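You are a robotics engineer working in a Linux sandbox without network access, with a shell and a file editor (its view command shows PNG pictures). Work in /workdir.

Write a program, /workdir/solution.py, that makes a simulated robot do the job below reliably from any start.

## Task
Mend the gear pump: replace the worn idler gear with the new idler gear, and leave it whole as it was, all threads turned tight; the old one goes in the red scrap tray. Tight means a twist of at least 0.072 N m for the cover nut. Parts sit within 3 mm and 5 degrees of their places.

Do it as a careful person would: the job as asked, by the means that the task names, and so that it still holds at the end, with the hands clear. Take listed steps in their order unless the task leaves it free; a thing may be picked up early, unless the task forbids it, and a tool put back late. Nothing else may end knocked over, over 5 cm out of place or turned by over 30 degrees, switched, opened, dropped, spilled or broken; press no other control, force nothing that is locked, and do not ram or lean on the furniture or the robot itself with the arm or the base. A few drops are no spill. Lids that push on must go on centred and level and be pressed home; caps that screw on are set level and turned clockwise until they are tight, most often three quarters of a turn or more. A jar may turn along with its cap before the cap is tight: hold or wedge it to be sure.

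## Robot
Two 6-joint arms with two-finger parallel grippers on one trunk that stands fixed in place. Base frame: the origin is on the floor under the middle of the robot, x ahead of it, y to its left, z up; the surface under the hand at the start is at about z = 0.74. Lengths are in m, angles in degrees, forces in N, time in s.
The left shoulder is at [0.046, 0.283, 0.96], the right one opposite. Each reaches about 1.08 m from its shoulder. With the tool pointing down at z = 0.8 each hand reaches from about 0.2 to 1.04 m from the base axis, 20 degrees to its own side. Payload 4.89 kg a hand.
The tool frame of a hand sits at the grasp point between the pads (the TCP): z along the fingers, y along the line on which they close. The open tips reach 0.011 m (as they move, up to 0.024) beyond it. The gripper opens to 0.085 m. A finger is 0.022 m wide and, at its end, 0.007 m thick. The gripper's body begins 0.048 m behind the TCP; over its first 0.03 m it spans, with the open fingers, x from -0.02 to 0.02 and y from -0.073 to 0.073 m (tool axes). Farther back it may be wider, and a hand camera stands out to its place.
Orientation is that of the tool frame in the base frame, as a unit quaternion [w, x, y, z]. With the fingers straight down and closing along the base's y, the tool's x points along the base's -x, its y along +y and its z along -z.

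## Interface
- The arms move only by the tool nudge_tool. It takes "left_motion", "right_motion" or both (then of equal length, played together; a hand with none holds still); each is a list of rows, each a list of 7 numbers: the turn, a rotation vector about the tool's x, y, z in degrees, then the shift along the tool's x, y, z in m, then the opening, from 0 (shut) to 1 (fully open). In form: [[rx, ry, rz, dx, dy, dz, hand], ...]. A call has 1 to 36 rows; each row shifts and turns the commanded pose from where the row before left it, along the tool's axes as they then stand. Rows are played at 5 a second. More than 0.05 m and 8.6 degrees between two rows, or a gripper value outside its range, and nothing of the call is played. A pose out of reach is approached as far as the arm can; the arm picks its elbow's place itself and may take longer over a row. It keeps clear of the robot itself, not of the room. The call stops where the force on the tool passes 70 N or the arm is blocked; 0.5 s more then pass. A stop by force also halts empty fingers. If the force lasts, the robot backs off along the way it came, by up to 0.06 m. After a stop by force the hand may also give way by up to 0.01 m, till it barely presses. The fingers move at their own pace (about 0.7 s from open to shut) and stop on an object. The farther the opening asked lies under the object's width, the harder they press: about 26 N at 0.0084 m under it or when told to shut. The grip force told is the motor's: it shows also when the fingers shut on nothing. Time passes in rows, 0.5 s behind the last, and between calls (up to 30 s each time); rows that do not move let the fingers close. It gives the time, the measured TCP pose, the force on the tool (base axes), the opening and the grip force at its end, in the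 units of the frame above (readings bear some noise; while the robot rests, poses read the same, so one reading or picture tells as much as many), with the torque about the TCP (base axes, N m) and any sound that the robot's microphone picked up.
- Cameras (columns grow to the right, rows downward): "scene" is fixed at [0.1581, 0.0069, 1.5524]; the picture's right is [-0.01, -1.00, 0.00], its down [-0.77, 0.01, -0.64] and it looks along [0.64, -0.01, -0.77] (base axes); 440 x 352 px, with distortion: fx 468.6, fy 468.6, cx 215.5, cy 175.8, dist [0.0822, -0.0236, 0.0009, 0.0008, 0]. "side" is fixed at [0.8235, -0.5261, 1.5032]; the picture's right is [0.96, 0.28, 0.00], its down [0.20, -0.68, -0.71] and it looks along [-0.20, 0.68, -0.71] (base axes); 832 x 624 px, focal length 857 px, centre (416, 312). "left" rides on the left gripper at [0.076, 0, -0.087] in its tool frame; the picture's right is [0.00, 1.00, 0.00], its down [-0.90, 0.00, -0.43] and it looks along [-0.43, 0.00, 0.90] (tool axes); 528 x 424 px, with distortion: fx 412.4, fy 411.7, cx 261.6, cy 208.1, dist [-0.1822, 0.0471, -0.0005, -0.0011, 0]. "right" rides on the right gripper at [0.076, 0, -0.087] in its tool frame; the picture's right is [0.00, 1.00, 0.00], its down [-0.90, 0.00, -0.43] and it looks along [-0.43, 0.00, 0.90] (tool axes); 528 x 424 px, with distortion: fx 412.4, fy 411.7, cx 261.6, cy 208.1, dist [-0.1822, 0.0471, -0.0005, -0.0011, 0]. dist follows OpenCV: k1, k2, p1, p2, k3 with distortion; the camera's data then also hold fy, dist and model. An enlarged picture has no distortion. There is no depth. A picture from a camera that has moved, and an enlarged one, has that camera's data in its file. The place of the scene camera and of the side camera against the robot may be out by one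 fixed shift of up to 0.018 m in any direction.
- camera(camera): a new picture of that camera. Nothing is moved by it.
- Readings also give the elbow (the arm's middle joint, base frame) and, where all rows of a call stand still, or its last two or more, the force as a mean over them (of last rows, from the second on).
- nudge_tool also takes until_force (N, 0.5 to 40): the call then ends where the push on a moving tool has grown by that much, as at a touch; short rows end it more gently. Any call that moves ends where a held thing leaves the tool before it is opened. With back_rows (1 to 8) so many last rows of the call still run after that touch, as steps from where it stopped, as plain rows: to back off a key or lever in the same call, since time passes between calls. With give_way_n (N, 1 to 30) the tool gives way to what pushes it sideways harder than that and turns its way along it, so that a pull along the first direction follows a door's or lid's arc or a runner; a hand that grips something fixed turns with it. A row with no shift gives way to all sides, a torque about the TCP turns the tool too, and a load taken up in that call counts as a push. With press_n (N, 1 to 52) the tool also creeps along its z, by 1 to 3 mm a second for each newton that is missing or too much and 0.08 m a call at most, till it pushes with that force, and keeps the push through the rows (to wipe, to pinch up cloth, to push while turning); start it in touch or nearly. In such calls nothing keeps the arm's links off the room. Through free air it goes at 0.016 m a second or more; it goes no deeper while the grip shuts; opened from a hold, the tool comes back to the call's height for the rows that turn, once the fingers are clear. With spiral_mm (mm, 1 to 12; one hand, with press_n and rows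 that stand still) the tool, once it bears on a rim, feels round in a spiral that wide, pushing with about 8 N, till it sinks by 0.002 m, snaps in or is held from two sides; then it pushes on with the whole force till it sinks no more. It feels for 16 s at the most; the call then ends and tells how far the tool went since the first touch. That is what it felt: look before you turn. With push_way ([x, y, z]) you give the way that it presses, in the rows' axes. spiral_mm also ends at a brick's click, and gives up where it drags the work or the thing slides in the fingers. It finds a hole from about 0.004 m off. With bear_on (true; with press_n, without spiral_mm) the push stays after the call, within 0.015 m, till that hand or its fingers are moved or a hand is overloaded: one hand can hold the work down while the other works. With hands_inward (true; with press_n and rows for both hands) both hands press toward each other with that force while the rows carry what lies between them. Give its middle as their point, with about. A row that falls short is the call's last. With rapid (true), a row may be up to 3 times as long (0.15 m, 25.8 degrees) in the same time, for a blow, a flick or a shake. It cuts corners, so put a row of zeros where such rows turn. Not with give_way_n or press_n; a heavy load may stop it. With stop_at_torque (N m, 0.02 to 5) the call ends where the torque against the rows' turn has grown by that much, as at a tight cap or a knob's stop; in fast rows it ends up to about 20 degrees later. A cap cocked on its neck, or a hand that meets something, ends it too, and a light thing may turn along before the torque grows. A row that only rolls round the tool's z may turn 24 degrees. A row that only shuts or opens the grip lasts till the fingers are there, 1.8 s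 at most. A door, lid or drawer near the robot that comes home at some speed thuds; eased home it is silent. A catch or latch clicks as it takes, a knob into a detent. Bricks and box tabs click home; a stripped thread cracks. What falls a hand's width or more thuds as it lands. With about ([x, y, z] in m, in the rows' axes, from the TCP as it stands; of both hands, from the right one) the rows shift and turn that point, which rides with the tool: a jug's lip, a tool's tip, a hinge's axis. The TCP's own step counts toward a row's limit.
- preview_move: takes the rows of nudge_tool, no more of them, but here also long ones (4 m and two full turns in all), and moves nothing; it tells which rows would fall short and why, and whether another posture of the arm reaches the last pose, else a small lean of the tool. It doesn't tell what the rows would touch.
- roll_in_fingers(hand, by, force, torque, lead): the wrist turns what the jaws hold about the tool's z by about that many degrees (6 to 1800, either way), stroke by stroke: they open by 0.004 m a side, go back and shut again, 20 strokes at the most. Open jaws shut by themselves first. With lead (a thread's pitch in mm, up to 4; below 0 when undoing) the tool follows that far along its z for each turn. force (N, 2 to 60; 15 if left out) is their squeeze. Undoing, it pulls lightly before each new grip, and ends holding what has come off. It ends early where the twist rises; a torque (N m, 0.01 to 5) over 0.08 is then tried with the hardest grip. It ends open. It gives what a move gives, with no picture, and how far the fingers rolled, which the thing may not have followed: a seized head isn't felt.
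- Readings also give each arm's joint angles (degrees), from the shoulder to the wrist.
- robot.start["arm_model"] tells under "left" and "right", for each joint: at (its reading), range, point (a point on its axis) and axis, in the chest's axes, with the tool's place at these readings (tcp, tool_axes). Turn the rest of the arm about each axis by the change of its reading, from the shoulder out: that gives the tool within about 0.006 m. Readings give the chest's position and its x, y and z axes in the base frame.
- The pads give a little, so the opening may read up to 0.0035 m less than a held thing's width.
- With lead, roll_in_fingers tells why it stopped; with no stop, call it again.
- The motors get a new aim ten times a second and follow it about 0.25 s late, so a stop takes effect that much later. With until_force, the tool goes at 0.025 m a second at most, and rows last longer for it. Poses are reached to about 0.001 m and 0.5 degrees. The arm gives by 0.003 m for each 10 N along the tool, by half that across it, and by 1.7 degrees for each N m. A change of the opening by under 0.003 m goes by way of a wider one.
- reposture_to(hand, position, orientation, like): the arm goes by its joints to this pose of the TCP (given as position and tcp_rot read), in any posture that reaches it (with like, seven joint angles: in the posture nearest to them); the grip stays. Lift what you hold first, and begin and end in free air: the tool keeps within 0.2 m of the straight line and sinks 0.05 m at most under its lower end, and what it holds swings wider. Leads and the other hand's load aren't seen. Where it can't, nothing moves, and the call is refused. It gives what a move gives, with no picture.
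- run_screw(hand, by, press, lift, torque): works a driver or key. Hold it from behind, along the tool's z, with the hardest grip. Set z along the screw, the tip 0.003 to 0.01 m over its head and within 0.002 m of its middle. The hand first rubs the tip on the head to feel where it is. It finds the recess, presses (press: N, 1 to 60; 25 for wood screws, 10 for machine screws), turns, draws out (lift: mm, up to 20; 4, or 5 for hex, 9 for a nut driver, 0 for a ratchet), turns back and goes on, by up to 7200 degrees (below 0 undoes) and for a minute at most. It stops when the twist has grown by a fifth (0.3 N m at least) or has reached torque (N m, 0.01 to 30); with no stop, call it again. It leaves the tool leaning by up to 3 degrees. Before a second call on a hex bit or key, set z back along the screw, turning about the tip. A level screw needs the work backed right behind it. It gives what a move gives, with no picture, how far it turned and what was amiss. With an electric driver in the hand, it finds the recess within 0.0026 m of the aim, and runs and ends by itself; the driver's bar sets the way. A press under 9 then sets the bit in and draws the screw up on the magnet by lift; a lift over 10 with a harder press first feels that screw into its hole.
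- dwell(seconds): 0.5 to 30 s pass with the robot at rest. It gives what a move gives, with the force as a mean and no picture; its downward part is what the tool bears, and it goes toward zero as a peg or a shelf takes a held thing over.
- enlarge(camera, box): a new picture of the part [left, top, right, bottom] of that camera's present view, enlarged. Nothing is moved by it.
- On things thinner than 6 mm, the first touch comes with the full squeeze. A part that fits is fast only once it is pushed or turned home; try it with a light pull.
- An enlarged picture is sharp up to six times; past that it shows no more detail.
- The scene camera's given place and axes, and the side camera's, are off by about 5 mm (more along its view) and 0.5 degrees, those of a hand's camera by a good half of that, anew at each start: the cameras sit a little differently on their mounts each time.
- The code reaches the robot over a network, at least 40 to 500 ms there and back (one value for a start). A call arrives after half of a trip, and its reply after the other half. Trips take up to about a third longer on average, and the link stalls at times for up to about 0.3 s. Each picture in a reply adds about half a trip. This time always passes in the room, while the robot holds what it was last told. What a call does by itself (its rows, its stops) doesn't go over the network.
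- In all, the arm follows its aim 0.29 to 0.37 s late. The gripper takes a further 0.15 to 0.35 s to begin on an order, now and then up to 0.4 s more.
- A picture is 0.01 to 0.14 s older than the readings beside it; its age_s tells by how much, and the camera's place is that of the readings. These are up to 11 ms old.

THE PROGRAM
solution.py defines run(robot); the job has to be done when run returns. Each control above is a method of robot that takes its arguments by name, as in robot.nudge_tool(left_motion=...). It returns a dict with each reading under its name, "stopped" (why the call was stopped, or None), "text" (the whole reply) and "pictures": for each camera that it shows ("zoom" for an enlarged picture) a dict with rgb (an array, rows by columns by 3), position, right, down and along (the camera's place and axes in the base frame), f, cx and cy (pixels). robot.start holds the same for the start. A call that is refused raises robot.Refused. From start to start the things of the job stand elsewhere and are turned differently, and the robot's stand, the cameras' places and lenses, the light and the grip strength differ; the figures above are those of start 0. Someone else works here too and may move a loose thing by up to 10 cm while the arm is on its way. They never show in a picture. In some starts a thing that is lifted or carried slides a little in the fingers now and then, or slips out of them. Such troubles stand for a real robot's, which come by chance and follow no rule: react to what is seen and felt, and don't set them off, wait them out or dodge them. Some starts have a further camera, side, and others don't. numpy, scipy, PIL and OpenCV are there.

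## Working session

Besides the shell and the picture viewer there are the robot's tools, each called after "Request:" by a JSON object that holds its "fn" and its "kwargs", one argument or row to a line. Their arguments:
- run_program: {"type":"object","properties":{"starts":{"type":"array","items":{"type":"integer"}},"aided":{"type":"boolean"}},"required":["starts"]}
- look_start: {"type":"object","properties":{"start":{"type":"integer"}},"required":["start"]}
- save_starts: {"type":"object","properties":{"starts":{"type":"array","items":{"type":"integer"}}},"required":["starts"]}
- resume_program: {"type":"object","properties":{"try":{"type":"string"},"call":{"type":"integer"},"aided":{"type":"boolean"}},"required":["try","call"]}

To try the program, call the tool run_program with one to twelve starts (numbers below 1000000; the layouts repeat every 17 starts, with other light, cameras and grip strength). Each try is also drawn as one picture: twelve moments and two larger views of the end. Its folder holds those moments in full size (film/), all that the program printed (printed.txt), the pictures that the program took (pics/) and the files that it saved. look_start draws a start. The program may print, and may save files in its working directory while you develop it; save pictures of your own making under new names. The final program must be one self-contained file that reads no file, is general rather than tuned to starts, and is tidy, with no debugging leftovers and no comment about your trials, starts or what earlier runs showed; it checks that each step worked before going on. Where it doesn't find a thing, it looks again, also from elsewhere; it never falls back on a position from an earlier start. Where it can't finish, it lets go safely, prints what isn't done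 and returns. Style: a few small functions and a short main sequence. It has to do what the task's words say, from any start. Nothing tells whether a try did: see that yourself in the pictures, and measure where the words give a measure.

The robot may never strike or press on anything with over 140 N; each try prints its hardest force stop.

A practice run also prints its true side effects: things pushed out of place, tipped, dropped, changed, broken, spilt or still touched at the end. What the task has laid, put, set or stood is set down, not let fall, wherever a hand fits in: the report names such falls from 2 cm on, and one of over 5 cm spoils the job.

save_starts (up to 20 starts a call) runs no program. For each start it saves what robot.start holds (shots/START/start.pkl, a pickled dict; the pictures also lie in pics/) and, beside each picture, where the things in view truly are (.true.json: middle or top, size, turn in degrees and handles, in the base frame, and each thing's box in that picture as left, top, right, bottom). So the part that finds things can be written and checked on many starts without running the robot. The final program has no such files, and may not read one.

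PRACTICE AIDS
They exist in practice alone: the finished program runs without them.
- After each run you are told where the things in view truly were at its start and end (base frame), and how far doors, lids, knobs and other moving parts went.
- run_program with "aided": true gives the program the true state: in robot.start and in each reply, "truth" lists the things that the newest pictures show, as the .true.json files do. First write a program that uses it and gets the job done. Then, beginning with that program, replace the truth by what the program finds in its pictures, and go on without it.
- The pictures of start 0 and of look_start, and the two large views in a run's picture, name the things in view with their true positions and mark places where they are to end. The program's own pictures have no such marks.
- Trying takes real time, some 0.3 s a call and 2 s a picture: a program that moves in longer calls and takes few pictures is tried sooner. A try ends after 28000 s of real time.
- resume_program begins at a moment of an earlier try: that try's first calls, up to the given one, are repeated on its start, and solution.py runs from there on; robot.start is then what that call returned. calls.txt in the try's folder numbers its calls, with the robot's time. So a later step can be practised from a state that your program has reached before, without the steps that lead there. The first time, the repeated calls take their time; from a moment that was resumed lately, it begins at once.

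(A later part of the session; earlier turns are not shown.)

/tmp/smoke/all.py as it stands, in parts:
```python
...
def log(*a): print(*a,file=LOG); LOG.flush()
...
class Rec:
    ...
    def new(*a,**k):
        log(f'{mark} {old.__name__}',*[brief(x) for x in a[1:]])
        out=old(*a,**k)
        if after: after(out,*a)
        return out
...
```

```bash
cd /workdir && cat > w/lg.sh <<'EOF'
#!/bin/bash
# lg.sh run pattern lines [skip]
grep -A"$3" -m1 "$2" runs/$1/log.txt | sed "s/'stops so far[^']*',\? \?//; s/np.float64(\([-0-9.]*\))/\1/g; s/^ *//; s/ g=[0-9.]*//; s/ T=[-0-9.]*//; s/\[\] *$//" | cut -c1-175
EOF
chmod +x w/lg.sh; w/lg.sh 020_start61 'provoked drop scrap' 62 | grep -v picture
```

```text
!!! provoked drop scrap the worn gear across [-165.    79.2  179.9]
PRINT scrap, the worn gear: it slipped out of the fingers
> free the worn gear
> let_go the worn gear
#229 t=522.9 n=1 p=[633.5 131.5 920.3] yaw=-45.2 lean=[-0.3 -0. ] w=10.8 F=[-0.12, -0.2, 0.08]  
>> scrap the worn gear
> examine the worn gear [633.5 131.5 766.4]
#230 t=525.8 n=7 p=[636.4 156.1 885.5] yaw=-95.9 lean=[0.  0.2] w=84.9 F=[-0.26, -0.18, -0.02]  
#232 t=528.7 n=10 p=[614.5 117.  885.6] yaw=33.9 lean=[ 0.1 -0.1] w=84.9 F=[0.17, -0.17, -0.23]  
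= examined True mine [615.5 180.5 755.4] tilt 86 yaw 27 | worn idler gear est-true [ 0.5  1.5 -5.6] yaw 70.0 tilt 90
> take the worn gear [639.9 169.1 747.2] <155 0> 0.012
#234 t=536.2 n=10 p=[640.8 169.3 884.4] yaw=154.7 lean=[-0.2 -0.2] w=21.3 F=[0.25, -0.11, -0.1]  
#235 t=537.7 n=4 p=[639.1 170.7 806. ] yaw=154.6 lean=[-0.2 -0.2] w=21.3 F=[0.38, 0.14, -0.41]  
#236 t=539.0 n=3 p=[639.5 169.1 803.9] yaw=154.6 lean=[-0.2 -0.2] w=21.3 F=[0.24, 0.01, -0.08]  
#237 t=543.0 n=16 p=[640.3 168.5 768. ] yaw=154.6 lean=[-0.2 -0.2] w=21.3 F=[-0.2, -0.8, 1.4] {'until_force': 3} 
#238 t=544.3 n=3 p=[639.5 168.9 769. ] yaw=155.0 lean=[0.1 0.3] w=21.3 F=[-0.11, -0.22, -0.16]  
> hold the worn gear <155 0> 0.012
#239 t=545.8 n=1 p=[639.5 168.9 768.9] yaw=155.0 lean=[0.1 0.3] w=11.5 F=[0.08, -0.05, -0.05]  
= held [-26.6  -0.   16.7]
#240 t=548.9 n=12 p=[639.  167.8 812.3] yaw=155.0 lean=[0.  0.2] w=11.5 F=[1.7, -0.2, -1.8] {'until_force': 16} 
> carry the worn gear [631.2 131.9 744.4] <155 0>
#241 t=550.6 n=5 p=[639.6 167.5 897.2] yaw=155.0 lean=[0.  0.2] w=11.5 F=[-0.23, -0.64, -1.62]  
#242 t=552.1 n=4 p=[655.7 122.  901.1] yaw=155.0 lean=[0.  0.2] w=11.5 F=[-0.07, -0.48, -1.93]  
> set_down the worn gear [623.8 141.1 744.4] <155 0>
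> lower [623.8 141.1 762.9] <155 0> 0.045
#244 t=553.8 n=4 p=[648.3 128.7 824.4] yaw=155.0 lean=[0.  0.2] w=11.5 F=[0.12, 0.22, -2.34]  
#245 t=555.1 n=3 p=[647.5 129.3 824.2] yaw=155.0 lean=[0.  0.2] w=11.5 F=[-0.06, -0.05, -2.2]  
#246 t=556.4 n=3 p=[647.2 130.7 824.5] yaw=155.0 lean=[0.  0.2] w=11.5 F=[-0.09, -0.08, -1.92]  
#247 t=557.7 n=3 p=[648.1 130.1 825. ] yaw=155.0 lean=[0.  0.2] w=11.5 F=[0.11, 0.22, -1.95]  
#248 t=563.0 n=23 p=[648.  130.7 769.8] yaw=155.0 lean=[0.  0.2] w=11.5 F=[0.2, 0.6, -1.0] {'until_force': 6} 
PRINT scrap, the worn gear: it found nothing to bear on
> free the worn gear
#249 t=565.5 n=9 p=[648.3 130.7 782. ] yaw=155.0 lean=[0.  0.2] w=11.5 F=[0.6, -0.7, -2.8] {'until_force': 10} 
> park the worn gear
> carry the worn gear [522.3  54.9 740.4] <47 0>
#250 t=567.2 n=5 p=[645.5 130.6 899.8] yaw=154.6 lean=[ 0.1 -0. ] w=11.5 F=[-0.76, 0.0, -1.21]  
#251 t=570.1 n=11 p=[508.   37.3 897.2] yaw=47.2 lean=[-0.1 -0. ] w=11.5 F=[-0.8, -0.18, -1.98]  
> set_down the worn gear [522.3  54.9 740.4] <47 0>
> lower [522.3  54.9 758.9] <47 0> 0.045
#252 t=571.6 n=4 p=[503.7  33.9 819.5] yaw=46.7 lean=[ 0.3 -0. ] w=11.5 F=[0.33, 0.16, -2.26]  
#253 t=572.9 n=3 p=[504.5  35.1 821. ] yaw=46.7 lean=[ 0.3 -0. ] w=11.5 F=[-0.12, -0.05, -1.78]  
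#254 t=578.2 n=23 p=[503.5  35.  767.7] yaw=46.7 lean=[ 0.3 -0. ] w=11.5 F=[-0.5, 0.5, -2.3] {'until_force': 6} 
PRINT scrap, the worn gear: it found nothing to bear on
> free the worn gear
#255 t=580.7 n=9 p=[503.6  34.2 778.3] yaw=46.7 lean=[ 0.3 -0. ] w=11.5 F=[0.2, -0.6, -2.1] {'until_force': 10} 
> park the worn gear
> carry the worn gear [510.3  50.9 740.4] <47 0>
#256 t=582.6 n=6 p=[503.4  33.2 899.8] yaw=46.7 lean=[ 0.2 -0.1] w=11.5 F=[-0.11, -0.36, -1.91]  
#257 t=583.9 n=3 p=[491.9  31.  899.3] yaw=47.2 lean=[-0.2 -0.5] w=11.5 F=[-0.17, -0.05, -1.64]  
> set_down the worn gear [510.3  50.9 740.4] <47 0>
> lower [510.3  50.9 758.9] <47 0> 0.045
#258 t=585.4 n=4 p=[492.1  30.5 821.3] yaw=46.7 lean=[-0.   0.1] w=11.5 F=[0.24, 0.03, -2.24]  
#259 t=586.7 n=3 p=[490.9  31.  820.7] yaw=46.7 lean=[-0.   0.1] w=11.5 F=[-0.05, -0.18, -1.81]  
#260 t=588.0 n=3 p=[492.1  32.6 820.7] yaw=46.7 lean=[-0.   0.1] w=11.5 F=[-0.18, 0.18, -1.95]  
#261 t=589.3 n=3 p=[492.1  32.7 820.3] yaw=47.2 lean=[-0.4 -0.2] w=11.5 F=[0.0, -0.04, -1.76]  
#262 t=594.6 n=23 p=[493.1  32.3 766.2] yaw=47.2 lean=[-0.4 -0.2] w=11.5 F=[0.8, -0.3, -1.4] {'until_force': 6} 
PRINT scrap, the worn gear: it found nothing to bear on
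> free the worn gear
#263 t=597.0 n=9 p=[492.8  32.7 777.1] yaw=47.2 lean=[-0.4 -0.2] w=11.5 F=[0.2, -0.4, -2.6] {'until_force': 10} 
> park the worn gear
```

```bash
cd /workdir && w/lg.sh 020_start53 'provoked drop put_in' 420 | grep -v '^#' | head -90
```

```text
!!! provoked drop put_in the new gear down [ 11.3  -0.3 152. ]
PRINT put_in, the new gear: it slipped out of the fingers
> free the new gear
> let_go the new gear
>> put_in the new gear
> examine the new gear [631.4 361.4 844. ]
= examined True mine [636.4 360.4 823. ] tilt 47 yaw -110 | new idler gear est-true [ 1.4  0.4 -2. ] yaw -69.0 tilt 42
> take the new gear [628.8 342.3 831.5] <67 0> 0.012
> hold the new gear <67 0> 0.012
= held [-19.2  -0.   36. ]
> park the new gear
> carry the new gear [680.1 249.8 740. ] <31 0>
> set_down the new gear [680.1 249.8 740. ] <31 0>
> lower [680.1 249.8 763.4] <31 0> 0.045
= bore at 0.0
> let_go the new gear
> examine the new gear [679.2 249.5 763.4]
= examined True mine [698.2 240.5 761.4] tilt 41 yaw -62 | new idler gear est-true [ 0.2  0.5 -0.6] yaw -146.0 tilt 44
> take the new gear [699.4 222.8 771.7] <-86 0> 0.012
> hold the new gear <-86 0> 0.012
= held [17.3  0.  36. ]
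> park the new gear
> carry the new gear [700.1 249.8 740. ] <22 0>
> set_down the new gear [700.1 249.8 740. ] <22 0>
> lower [700.1 249.8 763.9] <22 0> 0.045
= bore at -0.6
> let_go the new gear
> examine the new gear [700.5 249.9 763.3]
= examined True mine [699.5 249.9 761.3] tilt 41 yaw 44 | new idler gear est-true [ 0.5 -0.1 -0.7] yaw -43.0 tilt 45
> take the new gear [716.2 255.9 771.7] <20 0> 0.012
> hold the new gear <20 0> 0.012
= held [17.9 -0.  35.9]
> park the new gear
> carry the new gear [716.1 249.8 740. ] <20 0>
> set_down the new gear [716.1 249.8 740. ] <20 0>
> lower [716.1 249.8 763.9] <20 0> 0.045
= bore at -1.8
> let_go the new gear
> examine the new gear [717.1 249.5 762.2]
= examined True mine [716.1 248.5 761.2] tilt 41 yaw 44 | new idler gear est-true [ 0.1 -0.5 -0.8] yaw -43.0 tilt 45
> take the new gear [732.7 254.6 771.5] <20 0> 0.012
> hold the new gear <20 0> 0.012
= held [17.1  0.  35.9]
> park the new gear
> carry the new gear [736.1 249.8 740. ] <20 0>
> set_down the new gear [736.1 249.8 740. ] <20 0>
> lower [736.1 249.8 763.9] <20 0> 0.045
= bore at -1.0
> let_go the new gear
> examine the new gear [736.2 249.8 762.9]
= examined True mine [733.2 249.8 761.9] tilt 46 yaw 38 | new idler gear est-true [-0.8 -0.2 -0.1] yaw -46.0 tilt 45
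> take the new gear [733.2 249.8 743.9] <16 0> 0.036
> hold the new gear <16 0> 0.036
= held [ 1.1 -0.   7.1]
> park the new gear
> carry the new gear [736.1 249.8 740. ] <16 0>
> set_down the new gear [736.1 249.8 740. ] <16 0>
> lower [736.1 249.8 763.5] <16 0> 0.045
= bore at -1.5
> let_go the new gear
PRINT put_in, the new gear: it does not stay upright
> free the new gear
> let_go the new gear
>> put_in the new gear
> examine the new gear [736.7 250.4 761.9]
= examined True mine [737.7 249.4 759.9] tilt 49 yaw 30 | new idler gear est-true [ 0.7 -1.6 -2.1] yaw -47.0 tilt 45
> take the new gear [737.7 249.4 741.9] <22 0> 0.036
> hold the new gear <22 0> 0.036
= held [0.  0.  7.2]
> park the new gear
> carry the new gear [736.1 249.8 740. ] <22 0>
> set_down the new gear [736.1 249.8 740. ] <22 0>
> lower [736.1 249.8 763.2] <22 0> 0.045
= bore at -3.3
> let_go the new gear
> examine the new gear [735.7 249.7 759.8]
= examined True mine [736.7 249.7 760.8] tilt 47 yaw 44 | new idler gear est-true [ 0.7  0.7 -1.2] yaw -41.0 tilt 45
> take the new gear [736.7 249.7 742.8] <24 0> 0.036
> hold the new gear <24 0> 0.036
= held [ 0.1 -0.   7.2]
> park the new gear
> carry the new gear [736.1 249.8 740. ] <24 0>
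> set_down the new gear [736.1 249.8 740. ] <24 0>
> lower [736.1 249.8 763.4] <24 0> 0.045
= bore at -2.3
> let_go the new gear
> examine the new gear [735.6 249.8 761.1]
= examined True mine [734.6 249.8 762.1] tilt 49 yaw 48 | new idler gear est-true [-0.4  0.8  0.1] yaw -39.0 tilt 45
> take the new gear [734.6 249.8 744.1] <23 0> 0.036
> hold the new gear <23 0> 0.036
```

```bash
cd /workdir && cat > w/pics.py <<'EOF'
import sys,glob,os
from PIL import Image,ImageDraw
# pics.py run:k,k,k run:k ...
ims=[]
for a in sys.argv[1:]:
    run,ks=a.split(':'); fs=sorted([f for f in glob.glob(f'runs/{run}/pics/*.png') if not os.path.basename(f).startswith('000')],key=lambda f:int(os.path.basename(f).split('_')[0]))
    for k in ks.split(','):
        im=Image.open(fs[int(k)]).convert('RGB').resize((422,339)); ImageDraw.Draw(im).text((4,4),f'{run}:{k}',fill='yellow'); ims.append(im)
W=3; M=Image.new('RGB',(422*W,339*((len(ims)+W-1)//W)))
for i,im in enumerate(ims): M.paste(im,(422*(i%W),339*(i//W)))
M.save('w/m.png')
EOF
w/lg.sh 020_start60 'provoked drop take_off the cover' 24 | grep -v '^#.* t=' ; w/lg.sh 020_start49 'provoked drop put_in' 75 | grep -v '^#.*[0-9]  *$' | grep -v picture| head -24; w/lg.sh 020_start49 'provoked drop put_in' 75 | grep picture | tr '\n' ' '; w/lg.sh 020_start59 'provoked drop put_in' 14 | grep -v '^#.* t='; grep -h 'left the tool' runs/0{0,1}*/log.txt runs/020*/log.txt | grep '#' | cut -c1-110
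```

```text
!!! provoked drop take_off the cover across [ 73.5  -7.3 149.4]
PRINT take_off, the cover: it slipped out of the fingers
> free the cover
> let_go the cover
>> take_off the cover
> examine the cover [643.5 354.6 744. ]
#168 picture 10
#170 picture 11
#172 picture 12
= examined False mine [643.5 354.6 744. ] tilt 0 yaw 0 | pump cover est-true [-78.5  -0.4  -8. ] yaw -169.0 tilt 167
> changes the cover
#174 picture 13
#176 picture 14
#178 picture 15
#180 picture 16
#182 picture 17
!!! provoked drop put_in the new gear across [120.7  -6.3 180.7]
PRINT put_in, the new gear: it slipped out of the fingers
> free the new gear
> let_go the new gear
#270 t=604.4 n=1 p=[690.8 405.8 920.8] yaw=-17.1 lean=[-0.  -0.2] w=10.9 F=[-0.1, -0.24, 0.39]  
>> put_in the new gear
> examine the new gear [690.8 405.8 766.1]
#271 t=607.9 n=9 p=[700.9 423.4 884.8] yaw=-118.8 lean=[-0.2 -0.1] w=85.3 F=[-0.22, 0.06, 0.02]  
#273 t=610.5 n=9 p=[669.9 403.1 885.7] yaw=11.0 lean=[-0.1 -0. ] w=85.3 F=[-0.26, -0.51, 0.06]  
#275 t=617.0 n=8 p=[701.2 387.7 884.6] yaw=120.9 lean=[-0.1  0.1] w=85.3 F=[0.14, 0.12, 0.18]  
= examined False mine [690.8 405.8 766.1] tilt 0 yaw 19 | new idler gear est-true [-59.2   2.8 -35.9] yaw -16.0 tilt 0
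> changes the new gear
#277 t=627.7 n=10 p=[ 470.2  278.8 1034.6] yaw=90.2 lean=[ 0.1 -0.2] w=85.3 F=[-0.53, -0.54, 0.06]  
#279 t=630.3 n=9 p=[ 741.4  283.5 1036.2] yaw=90.2 lean=[ 0.1 -0.2] w=85.3 F=[0.88, 0.09, 0.43]  
#281 t=634.6 n=17 p=[573.4 421.2 925.2] yaw=-115.7 lean=[0.1 0.2] w=85.3 F=[0.07, 0.32, -0.02]  
#283 t=637.2 n=9 p=[529.  411.  914.8] yaw=-50.8 lean=[  5.3 -21.4] w=85.3 F=[-0.27, 0.02, 0.27]  
#285 t=639.9 n=9 p=[560.3 410.7 924.9] yaw=14.3 lean=[ 0. -0.] w=85.3 F=[-0.09, -0.27, -0.12]  
#287 t=642.5 n=9 p=[532.3 392.4 915.1] yaw=79.5 lean=[  5.7 -21.2] w=85.3 F=[-0.29, 0.18, 0.51]  
#289 t=645.2 n=9 p=[577.3 406.  923.2] yaw=144.4 lean=[-0.  -0.1] w=85.3 F=[0.01, 0.15, 0.05]  
= changes [[224.0, -80.0], [164.0, -122.0], [166.0, -80.0], [22.0, -20.0], [216.0, 2.0], [-188.0, 10.0], [106.0, 344.0], [-6.0, 236.0]]
> examine the new gear [794.1 331.9 766.1]
#291 t=650.3 n=19 p=[806.9 348.9 884.6] yaw=-126.1 lean=[-0.3 -0.2] w=85.3 F=[0.11, 0.08, -0.05]  
#293 t=652.9 n=9 p=[773.9 332.  887. ] yaw=3.6 lean=[0.1 0.1] w=85.3 F=[-0.55, -0.18, 0.32]  
#295 t=659.3 n=8 p=[801.8 313.6 883.9] yaw=113.4 lean=[-0.   0.2] w=85.3 F=[0.07, -0.1, 0.18]  
#272 picture 24 #274 picture 25 #276 picture 26 #278 picture 27 #280 picture 28 #282 picture 29 #284 picture 30 #286 picture 31 #288 picture 32 #290 picture 33 #292 picture 34 #294 picture 35 #296 picture 36 #298 picture 37 #300 picture 38 #302 picture 39 #304 picture 40 #306 picture 41 #308 picture 42 #310 picture 43 #312 picture 44 #314 picture 45 #316 picture 46 #318 picture 47 #320 picture 48 #322 picture 49 #324 picture 50 !!! provoked drop put_in the new gear across [ 73.5 -25.3 179.2]
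PRINT put_in, the new gear: it slipped out of the fingers
> free the new gear
> let_go the new gear
>> put_in the new gear
> examine the new gear [799.3 -40.2 766.2]
#222 picture 18
#224 picture 19
#226 picture 20
= examined False mine [799.3 -40.2 766.2] tilt 0 yaw 8 | new idler gear est-true [-15.7  41.8 -35.8] yaw -59.0 tilt 0
> changes the new gear
      #149 t=397.9 n=3 p=[620.5 512.7 873.7] yaw=0.1 lean=[-0.2  0.5] w=0.0 g=26.7 F=[0.4, -0.6, -0.1] T=0.0  
      #117 t=332.2 n=6 p=[735.7 344.5 883.6] yaw=120.3 lean=[-0.  -0.3] w=0.2 g=26.6 F=[0.45, -0.1, -0.08] T=-
      #312 t=746.7 n=12 p=[706.1 -52.  870.4] yaw=-27.7 lean=[-0.  -0.1] w=0.1 g=17.4 F=[-0.4, 0.7, 0.2] T=0.0
      #227 t=520.7 n=17 p=[690.  430.4 883.7] yaw=86.9 lean=[ 0.3 -0.3] w=0.0 g=28.0 F=[0.3, 1.1, -0.5] T=0.04
      #498 t=1093.2 n=3 p=[570.1 512.  875.9] yaw=0.1 lean=[-0.   0.5] w=0.0 g=24.6 F=[1.6, -0.5, -0.2] T=0.0 grep: runs/00*/log.txt: No such file or directory
```

```bash
cd /workdir && python3 w/pics.py 020_start60:10,14,20 020_start49:24,28,26 020_start59:18,19,20; grep -c . runs/0{1,2}*/log.txt >/dev/null; grep -l 'left the tool' runs/*/log.txt; grep -B7 '#227 t=520.7' runs/020_start56/log.txt | cut -c1-150;  grep -B7 '#498 t=1093.2' runs/020_start56/log.txt | cut -c1-150
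```

```text
runs/017_start45/log.txt
runs/020_start48/log.txt
runs/020_start51/log.txt
runs/020_start56/log.txt
  > hold nut 3 <120 0> 0.014
      #224 t=513.6 n=1 p=[785.2 595.9 766.2] yaw=120.3 lean=[0.2 0.1] w=16.5 g=34.0 F=[-0.23, 0.04, 0.34] T=-0.01  
  = held [ 0.6 -0.  19. ]
      #225 t=515.0 n=3 p=[785.1 596.1 775.3] yaw=120.3 lean=[ 0.3 -0. ] w=16.5 g=33.9 F=[0.0, 0.1, 0.5] T=-0.02 {'until_force': 16} 
  > park nut 3
  > carry nut 3 [682.1 412.  739.7] <-120 0>
      #226 t=518.7 n=5 p=[786.6 597.  884.4] yaw=120.3 lean=[0.2 0.1] w=16.5 g=33.5 F=[-0.44, -0.46, 0.34] T=-0.03  
      #227 t=520.7 n=17 p=[690.  430.4 883.7] yaw=86.9 lean=[ 0.3 -0.3] w=0.0 g=28.0 F=[0.3, 1.1, -0.5] T=0.04  ['heard: thud', 'stopped in row 8 (lef
      #495 t=1088.6 n=3 p=[570.8 512.4 850.4] yaw=0.1 lean=[0.1 0.3] w=32.5 g=0.1 F=[-0.35, -0.02, 0.09] T=0.02  
  > hold the cover <0 0> 0.023
      #496 t=1090.0 n=1 p=[570.8 512.3 850.5] yaw=0.1 lean=[0.1 0.2] w=23.0 g=33.4 F=[0.1, -0.59, 0.14] T=0.05  
  = held [ 1.3 -0.  29. ]
      #497 t=1092.2 n=7 p=[570.1 511.9 874.6] yaw=0.1 lean=[0.1 0.2] w=11.0 g=1.9 F=[0.3, 0.5, 0.7] T=0.0 {'until_force': 16} 
  > park the cover
  > carry the cover [790.1 576.  739.7] <-0 0>
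      #498 t=1093.2 n=3 p=[570.1 512.  875.9] yaw=0.1 lean=[-0.   0.5] w=0.0 g=24.6 F=[1.6, -0.5, -0.2] T=0.0  ['stopped in row 2 (left hand): the hel
```

View /workdir/w/m.png

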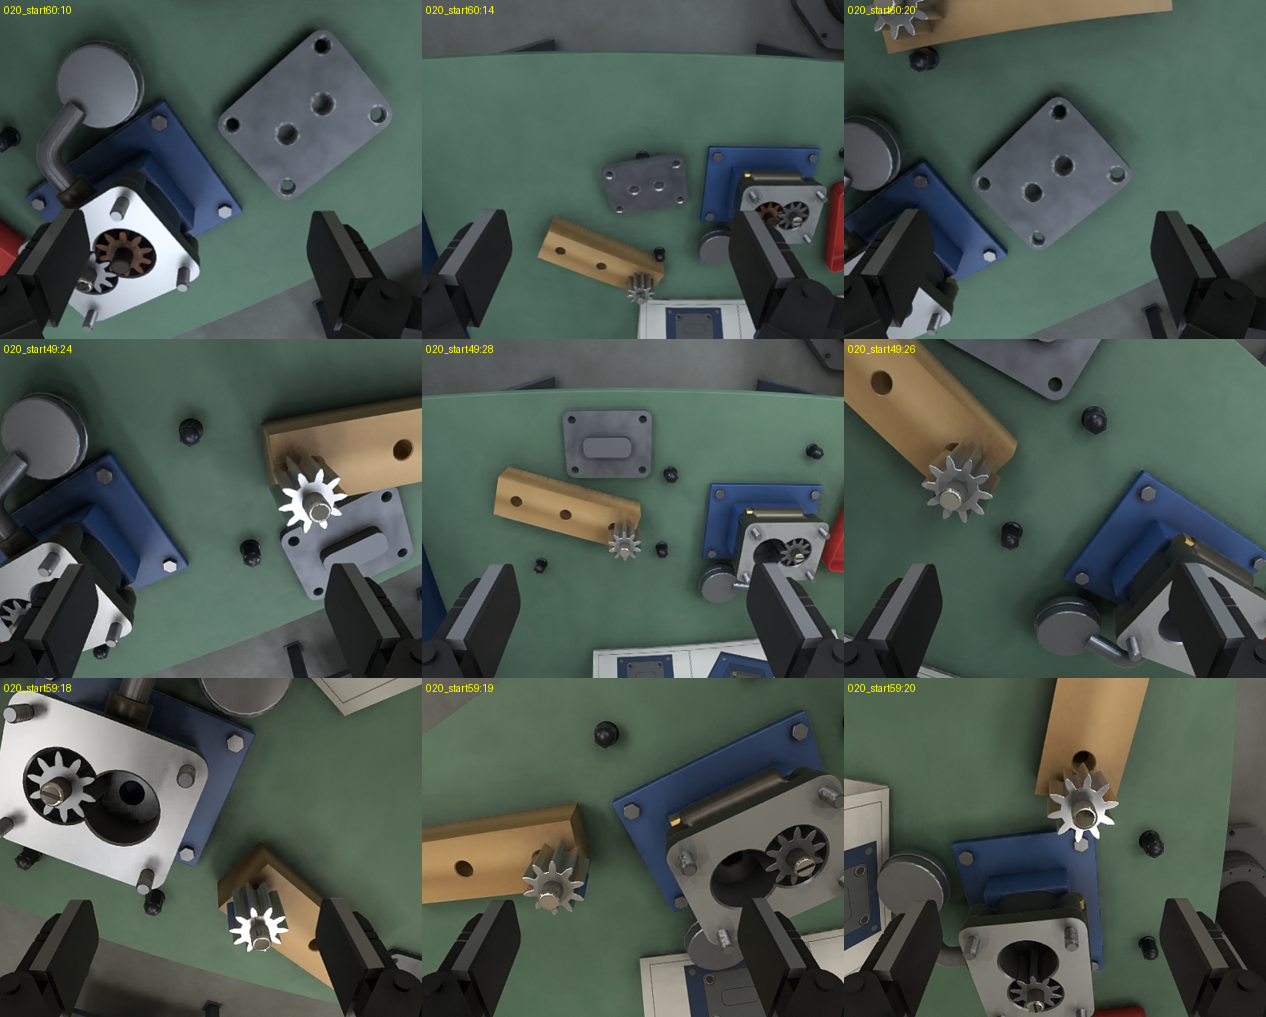

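```bash
cd /workdir && w/lg.sh 020_start56 'provoked drop take_off nut 2' 520 | grep -v '^#' | grep -v 'let_go\|> free\|> lower\|> set_down\|> hold\|> carry\|>> take\|> park' | sed '/take_off the cover\|take the cover/,$d' | head -70
```

```text
!!! provoked drop take_off nut 2 across [-111.1  -27.3  142.5]
PRINT take_off, nut 2: it slipped out of the fingers
> examine nut 2 [459.  484.7 749.7]
= examined True mine [482.  482.7 748.5] tilt 0 yaw 4 | cover nut est-true [ 0.  -0.3 -1.5] yaw 93.0 tilt 0
> take nut 2 [482.  482.7 738.5] <4 0> 0.013
PRINT take_off, nut 2: the fingers did not come down round it
> examine nut 2 [482.  482.7 748.5]
= examined True mine [482.  483.1 749.1] tilt 0 yaw 4 | cover nut est-true [ 0.   0.1 -0.9] yaw 93.0 tilt 0
> take nut 2 [482.  483.1 739.1] <64 29> 0.013
= held [ 0.1  0.  23.1]
= bore at 41.9
= bore at 2.4
> examine nut 2 [445.6 424.5 752. ]
= examined True mine [446.  424.5 749. ] tilt 0 yaw 0 | cover nut est-true [-0.   0.5 -1. ] yaw 149.0 tilt 0
> take nut 2 [446.  424.5 739. ] <180 0> 0.013
= held [ 0.2 -0.  15.9]
= bore at 0.3
> unscrew nut 3 [610.1 482.  825.7]
= held [-0.9  0.  22.6]
= held [-1.4 -0.  20.4]
= held [-0.8  0.  21.9]
= held [-0.2 -0.  18.5]
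= held [ 0.3 -0.  19.1]
= held [-0.2 -0.  17.3]
= held [ 0.2 -0.  16.1]
!!! 416.8 ['heard: thud']
!!! provoked drop take_off nut 3 across [186.7  29.9 141.5]
PRINT take_off, nut 3: it slipped out of the fingers
> examine nut 3 [756.8 541.9 749.7]
= examined True mine [737.  533.5 749.5] tilt 0 yaw 12 | cover nut est-true [ 0.  -0.5 -0.5] yaw -136.0 tilt 0
> take nut 3 [737.  533.5 739.5] <132 0> 0.013
= held [-0.4 -0.  16.7]
PRINT take_off, nut 3: it slipped out of the fingers
> examine nut 3 [756.4 547.2 749.7]
= examined False mine [756.4 547.2 749.7] tilt 0 yaw 12 | cover nut est-true [-29.6 -47.8   2.7] yaw 118.0 tilt 97
> changes nut 3
= changes [[214.0, 84.0], [126.0, 28.0], [40.0, -28.0], [-40.0, -28.0], [38.0, 30.0], [-126.0, -88.0], [230.0, 380.0], [462.0, -52.0]]
> examine nut 3 [784.1 596.  749.7]
= examined True mine [785.7 595.6 746.7] tilt 97 yaw 42 | cover nut est-true [-0.3  0.6 -0.3] yaw 118.0 tilt 97
> take nut 3 [785.7 595.6 739.7] <120 0> 0.014
= held [ 0.6 -0.  19. ]
!!! 520.7 ['heard: thud', 'stopped in row 8 (left hand): the held thing left the tool']
PRINT take_off, nut 3: it slipped out of the fingers
> examine nut 3 [690.  430.4 749.7]
= examined False mine [690.  430.4 749.7] tilt 97 yaw 42 | cover nut est-true [  -5.  -109.6   -0.3] yaw -90.0 tilt 0
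> changes nut 3
= changes [[40.0, -28.0], [204.0, 6.0], [126.0, 28.0], [-40.0, -28.0], [38.0, 30.0], [-126.0, -88.0], [6.0, -274.0], [-6.0, -240.0]]
> examine nut 3 [610.1 484.  827.7]
= examined False mine [690.  430.4 749.7] tilt 97 yaw 42 | cover nut est-true [  -5.  -109.6   -0.3] yaw -90.0 tilt 0
> examine nut 3 [774.1 518.  749.7]
= examined True mine [773.5 517.2 746.3] tilt 97 yaw -30 | cover nut est-true [-0.5  0.2 -0.7] yaw 127.0 tilt 97
> take nut 3 [773.5 517.2 739.3] <-132 0> 0.014
PRINT take_off, nut 3: the fingers did not come down round it
> examine nut 3 [773.5 517.2 746.3]
= examined True mine [773.9 518.  744.5] tilt 97 yaw -42 | cover nut est-true [-0.1  1.  -2.5] yaw 127.0 tilt 97
> take nut 3 [773.9 518.  737.5] <36 0> 0.014
= held [-0.3 -0.  19.9]
= bore at 0.2
> examine nut 3 [686.7 416.3 747.2]
= examined True mine [687.3 417.9 744.8] tilt 97 yaw 138 | cover nut est-true [ 0.3  0.9 -2.2] yaw -56.0 tilt 97
> stand_up nut 3 [685.4 416.5 739.7] <36 45> <36 45>
> take nut 3 [685.4 416.5 739.7] <36 45> 0.014
PRINT take_off, nut 3: the fingers did not come down round it
> examine nut 3 [687.3 417.9 744.8]
= examined True mine [686.7 416.9 747.6] tilt 97 yaw 138 | cover nut est-true [-0.3 -0.1  0.6] yaw -56.0 tilt 97
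> take nut 3 [686.7 416.9 740.6] <-144 0> 0.014
= held [-0.6 -0.  18.8]
= bore at -0.1
> examine nut 3 [688.9 403.  746.9]
= examined True mine [689.3 403.4 745.9] tilt 97 yaw 138 | cover nut est-true [ 0.3 -0.6 -1.1] yaw -57.0 tilt 97
```

```bash
cd /workdir && F() { grep -v '^#' | grep -v 'let_go\|> free\|> lower\|> set_down\|> hold\|> carry\|>> \|> park\|> examine'; }; w/lg.sh 020_start51 'provoked drop put_in the new' 200 | F | sed '/the cover/,$d' | head -30; echo; w/lg.sh 020_start50 'provoked drop screw_on' 260 | F | sed '/nut 3/,$d' | head -30; echo;  w/lg.sh 020_start48 'provoked drop scrap' 120 | F | sed '/new gear/,$d' | head -30
```

```text
!!! provoked drop put_in the new gear down [ 15.3  -0.3 142.6]
PRINT put_in, the new gear: it slipped out of the fingers
= examined True mine [681.  -28.1 849.2] tilt 85 yaw 68 | new idler gear est-true [-25.   23.9  45.2] yaw -64.0 tilt 0
> take the new gear [681.  -28.1 831.2] <-45 0> 0.036
PRINT put_in, the new gear: the fingers did not shut on it
= examined False mine [681.  -28.1 849.2] tilt 85 yaw 68 | new idler gear est-true [-25.   23.9  45.2] yaw -64.0 tilt 0
> changes the new gear
= changes [[146.0, 83.0], [23.0, -23.0], [-30.0, -24.0], [239.0, 7.0], [-192.0, 40.0], [-109.0, -44.0], [120.0, -30.0], [27.0, 75.0]]
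= examined False mine [681.  -28.1 849.2] tilt 85 yaw 68 | new idler gear est-true [-25.   23.9  45.2] yaw -64.0 tilt 0
= examined False mine [681.  -28.1 849.2] tilt 85 yaw 68 | new idler gear est-true [-25.   23.9  45.2] yaw -64.0 tilt 0
= examined False mine [681.  -28.1 849.2] tilt 85 yaw 68 | new idler gear est-true [-25.   23.9  45.2] yaw -64.0 tilt 0
= examined True mine [705.7 -52.2 803.2] tilt 0 yaw 8 | new idler gear est-true [-0.3 -0.2 -0.8] yaw -64.0 tilt 0
> take the new gear [705.7 -52.2 817.2] <-28 0> 0.012
= held [-0.1 -0.  38.9]
!!! 746.7 ['stopped in row 10 (right hand): the held thing left the tool']
PRINT put_in, the new gear: it slipped out of the fingers
= examined True mine [681.1 -28.  850.2] tilt 83 yaw 92 | new idler gear est-true [-23.9  24.   46.2] yaw -60.0 tilt 0
> take the new gear [663.5  -7.8 843.4] <-49 0> 0.012
PRINT put_in, the new gear: the fingers did not shut on it
= examined False mine [681.1 -28.  850.2] tilt 83 yaw 92 | new idler gear est-true [-23.9  24.   46.2] yaw -60.0 tilt 0
> changes the new gear
= changes [[147.0, 82.0], [23.0, -23.0], [-31.0, -23.0], [240.0, 5.0], [-192.0, 40.0], [-109.0, -44.0], [120.0, -30.0], [28.0, 74.0]]
= examined False mine [681.1 -28.  850.2] tilt 83 yaw 92 | new idler gear est-true [-23.9  24.   46.2] yaw -60.0 tilt 0
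= examined False mine [681.1 -28.  850.2] tilt 83 yaw 92 | new idler gear est-true [-23.9  24.   46.2] yaw -60.0 tilt 0
= examined False mine [681.1 -28.  850.2] tilt 83 yaw 92 | new idler gear est-true [-23.9  24.   46.2] yaw -60.0 tilt 0
= examined True mine [705.3 -52.  803.6] tilt 0 yaw 12 | new idler gear est-true [ 0.3 -0.  -0.4] yaw -60.0 tilt 0
> take the new gear [705.3 -52.  817.6] <-60 0> 0.012
= held [ 0.1  0.  38.8]
> insert the new gear [705.4 -52.  778.2] -97.8009
= bore at -0.4

!!! provoked drop screw_on nut 4 across [-40.4  29.8 141.4]
PRINT screw_on, nut 4: it slipped out of the fingers
= examined False mine [686.8   8.5 828. ] tilt 0 yaw 20 | cover nut est-true [-40.2 -59.5  78. ] yaw -15.0 tilt 0
> changes nut 4
= changes [[-38.0, 30.0], [-40.0, -28.0], [40.0, -28.0], [48.0, -102.0], [40.0, 31.0], [-110.0, 142.0], [123.0, -38.0], [-188.0, -7.0]]
= examined False mine [686.8   8.5 828. ] tilt 0 yaw 20 | cover nut est-true [-40.2 -59.5  78. ] yaw -15.0 tilt 0
= examined False mine [686.8   8.5 828. ] tilt 0 yaw 20 | cover nut est-true [-40.2 -59.5  78. ] yaw -15.0 tilt 0
= examined False mine [686.8   8.5 828. ] tilt 0 yaw 20 | cover nut est-true [-40.2 -59.5  78. ] yaw -15.0 tilt 0
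= examined False mine [686.8   8.5 828. ] tilt 0 yaw 20 | cover nut est-true [-40.2 -59.5  78. ] yaw -15.0 tilt 0
= examined False mine [686.8   8.5 828. ] tilt 0 yaw 20 | cover nut est-true [-40.2 -59.5  78. ] yaw -15.0 tilt 0
= examined True mine [717.5 135.5 746.8] tilt 97 yaw 168 | cover nut est-true [-1.5  0.5 -2.2] yaw 117.0 tilt 146
> take nut 4 [717.5 135.5 739.8] <-12 0> 0.014
= held [ 0.1 -0.  18.9]
= bore at -0.1
= examined False mine [545.1 -64.8 747.3] tilt 97 yaw -71 | cover nut est-true [ 1.1 -1.8 -1.7] yaw -126.0 tilt 146
> changes nut 4
= changes [[-89.0, -123.0], [-40.0, -28.0], [48.0, -102.0], [-38.0, 30.0], [40.0, -28.0], [-214.0, -256.0], [123.0, -38.0], [-159.0, -297.0]]
= examined False mine [545.1 -64.8 747.3] tilt 97 yaw -71 | cover nut est-true [ 1.1 -1.8 -1.7] yaw -126.0 tilt 146
= examined False mine [545.1 -64.8 747.3] tilt 97 yaw -71 | cover nut est-true [ 1.1 -1.8 -1.7] yaw -126.0 tilt 146
= examined False mine [545.1 -64.8 747.3] tilt 97 yaw -71 | cover nut est-true [ 1.1 -1.8 -1.7] yaw -126.0 tilt 146
= examined False mine [545.1 -64.8 747.3] tilt 97 yaw -71 | cover nut est-true [ 1.1 -1.8 -1.7] yaw -126.0 tilt 146
= examined False mine [545.1 -64.8 747.3] tilt 97 yaw -71 | cover nut est-true [ 1.1 -1.8 -1.7] yaw -126.0 tilt 146
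= examined False mine [545.1 -64.8 747.3] tilt 97 yaw -71 | cover nut est-true [ 1.1 -1.8 -1.7] yaw -126.0 tilt 146
= examined False mine [545.1 -64.8 747.3] tilt 97 yaw -71 | cover nut est-true [ 1.1 -1.8 -1.7] yaw -126.0 tilt 146
= examined False mine [545.1 -64.8 747.3] tilt 97 yaw -71 | cover nut est-true [ 1.1 -1.8 -1.7] yaw -126.0 tilt 146
= examined False mine [545.1 -64.8 747.3] tilt 97 yaw -71 | cover nut est-true [ 1.1 -1.8 -1.7] yaw -126.0 tilt 146
PRINT screw_on, nut 4: it was not found
= examined True mine [544.1 -63.2 750.9] tilt 97 yaw -48 | cover nut est-true [ 0.1 -0.2  1.9] yaw -126.0 tilt 146
> take nut 4 [544.1 -63.2 743.9] <132 0> 0.014
= held [-0.7 -0.  19.4]

!!! provoked drop scrap the worn gear across [-56.9  -5.  180.4]
PRINT scrap, the worn gear: it slipped out of the fingers
= examined False mine [563.2 406.9 766.3] tilt 0 yaw -0 | worn idler gear est-true [128.2  37.9   9.3] yaw 120.0 tilt 90
> changes the worn gear
= changes [[-32.0, -22.0], [18.0, -22.0], [248.0, -34.0], [-186.0, -30.0], [-52.0, -100.0], [122.0, -72.0], [114.0, -328.0], [-200.0, 60.0]]
= examined False mine [563.2 406.9 766.3] tilt 0 yaw -0 | worn idler gear est-true [128.2  37.9   9.3] yaw 120.0 tilt 90
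= examined False mine [563.2 406.9 766.3] tilt 0 yaw -0 | worn idler gear est-true [128.2  37.9   9.3] yaw 120.0 tilt 90
= examined False mine [563.2 406.9 766.3] tilt 0 yaw -0 | new idler gear est-true [-204.8  -65.1  -23.7] yaw -6.0 tilt 0
= examined False mine [563.2 406.9 766.3] tilt 0 yaw -0 | worn idler gear est-true [128.2  37.9   9.3] yaw 120.0 tilt 90
= examined True mine [434.1 368.8 756.3] tilt 86 yaw -151 | worn idler gear est-true [-0.9 -0.2 -0.7] yaw 120.0 tilt 90
> take the worn gear [434.1 368.8 738.3] <29 0> 0.036
PRINT scrap, the worn gear: the fingers did not come down round it
= examined True mine [435.1 368.8 756.3] tilt 90 yaw 29 | worn idler gear est-true [ 0.1 -1.2 -0.7] yaw 120.0 tilt 90
> take the worn gear [458.8 381.8 746.3] <29 0> 0.012
= held [27.5  0.  15.8]
= bore at -1.8
> scrapped
```

```bash
cd /workdir && for d in runs/020_*; do awk -v d=${d#runs/020_} '/> stand_up/{print d, $0; on=1; next} on&&/until_force/{sub(/^ */,"");print "      ",substr($0,1,120)} on&&/PRINT|= examined/{print "      ",substr($0,1,130); on=0}' $d/log.txt; done | cut -c1-140; grep -A8 -m1 '> stand_up' runs/020_start56/log.txt | cut -c1-140
```

```text
start49   > stand_up nut 1 [869.7 478.6 740.1] <-96 45> <-96 45>
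       #74 t=166.3 n=16 p=[866.6 463.1 764.7] yaw=-95.8 lean=[44.6 -4.4] w=22.7 g=0.0 F=[-0.2, -0.9, 0.9] T=0.01 {'until_force'
       #81 t=180.9 n=16 p=[873.1 498.3 765.7] yaw=-96.3 lean=[-44.8   4.7] w=14.7 g=27.5 F=[0.5, 1.1, 0.3] T=-0.02 {'until_forc
         = examined True mine [871.  478.1 750. ] tilt 0 yaw 56 | cover nut est-true [0.  0.1 0. ] yaw 83.0 tilt 0
start50   > stand_up nut 4 [535.3 -41.8 740. ] <72 45> <72 45>
       #440 t=953.1 n=16 p=[529.8 -57.8 764.8] yaw=71.7 lean=[ 42.7 -14.1] w=22.9 g=0.2 F=[-0.1, 0.2, 0.8] T=0.0 {'until_force'
       #446 t=966.1 n=16 p=[540.2 -26.1 765.2] yaw=72.0 lean=[-42.9  13.8] w=16.7 g=29.1 F=[-0.4, -0.5, 1.1] T=0.0 {'until_forc
         = examined True mine [533.6 -45.8 747.2] tilt 97 yaw -6 | cover nut est-true [-0.4  0.2  0.2] yaw -19.0 tilt 97
start50   > stand_up nut 4 [534.3 -43.5 740. ] <72 45> <72 45>
       #455 t=986.9 n=16 p=[528.9 -59.9 764.7] yaw=72.1 lean=[ 42.9 -13.8] w=23.0 g=0.0 F=[-1.1, -0.4, 1.7] T=0.02 {'until_forc
       #460 t=998.6 n=16 p=[540.6 -27.  765.3] yaw=71.9 lean=[-42.8  13.9] w=15.4 g=28.4 F=[-0.8, 0.3, 0.4] T=0.0 {'until_force
         = examined True mine [534.5 -45.3 749.8] tilt 0 yaw 40 | cover nut est-true [ 0.5 -0.3 -0.2] yaw -48.0 tilt 0
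start56   > stand_up nut 3 [685.4 416.5 739.7] <36 45> <36 45>
       #290 t=647.1 n=16 p=[699.7 425.7 784.9] yaw=36.2 lean=[-26.3  36.3] w=22.9 g=0.1 F=[0.0, 0.1, 0.5] T=0.04 {'until_force'
       PRINT take_off, nut 3: the fingers did not come down round it
start56   > stand_up nut 3 [687.4 402.  739.7] <36 45> <36 45>
       #318 t=705.5 n=16 p=[700.  411.2 779.3] yaw=36.2 lean=[-26.4  36.3] w=22.9 g=0.0 F=[0.4, 0.4, -0.2] T=-0.01 {'until_forc
       PRINT take_off, nut 3: the fingers did not come down round it
start56   > stand_up nut 3 [672.2 400.  739.7] <36 45> <36 45>
       #383 t=838.1 n=16 p=[685.6 410.  783.9] yaw=35.8 lean=[-26.5  36.3] w=22.7 g=0.0 F=[0.4, 0.3, -0.7] T=-0.01 {'until_forc
       PRINT take_off, nut 3: the fingers did not come down round it
start56   > stand_up nut 3 [676.7 409.7 739.7] <36 45> <36 45>
       #414 t=905.4 n=16 p=[661.8 400.  764.9] yaw=36.2 lean=[ 26.4 -36. ] w=23.1 g=0.1 F=[0.0, 0.5, 1.1] T=0.02 {'until_force'
       #420 t=917.3 n=16 p=[690.  419.6 776. ] yaw=36.0 lean=[-26.4  36.3] w=15.1 g=33.6 F=[-0.4, 0.1, -0.3] T=-0.02 {'until_fo
         = examined True mine [674.6 414.9 747.9] tilt 0 yaw 16 | cover nut est-true [-0.4 -0.1 -2.1] yaw 164.0 tilt 0
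start56   > stand_up the new gear [759.3 385.9 739.7] <82 45> <82 45>
       #670 t=1513.7 n=19 p=[762.4 402.8 763.9] yaw=82.6 lean=[-44.6   6. ] w=45.2 g=0.0 F=[0.2, -0.7, -0.2] T=0.02 {'until_for
       #675 t=1525.8 n=16 p=[758.5 385.4 776.7] yaw=82.5 lean=[44.5 -6. ] w=35.5 g=33.7 F=[0.9, 0.2, 0.6] T=0.01 {'until_force'
         = examined True mine [759.2 391.3 765.6] tilt 0 yaw 10 | new idler gear est-true [ 0.2 -0.7 -0.4] yaw 82.0 tilt 0
  > stand_up nut 3 [685.4 416.5 739.7] <36 45> <36 45>
  > take nut 3 [685.4 416.5 739.7] <36 45> 0.014
      #288 t=643.5 n=12 p=[699.3 425.  884.3] yaw=36.2 lean=[-26.3  36.4] w=22.9 g=0.1 F=[-0.22, -0.32, 0.68] T=-0.03  
      #289 t=645.3 n=5 p=[699.3 426.  798. ] yaw=36.2 lean=[-26.3  36.4] w=22.9 g=0.2 F=[0.22, -0.02, -0.57] T=0.02  
      #290 t=647.1 n=16 p=[699.7 425.7 784.9] yaw=36.2 lean=[-26.3  36.3] w=22.9 g=0.1 F=[0.0, 0.1, 0.5] T=0.04 {'until_force': 3} 
PRINT take_off, nut 3: the fingers did not come down round it
  > free nut 3
  > let_go nut 3
      #291 t=648.6 n=1 p=[699.7 425.7 785. ] yaw=36.2 lean=[-26.3  36.3] w=33.8 g=0.1 F=[-0.02, 0.06, 0.42] T=0.0  
```

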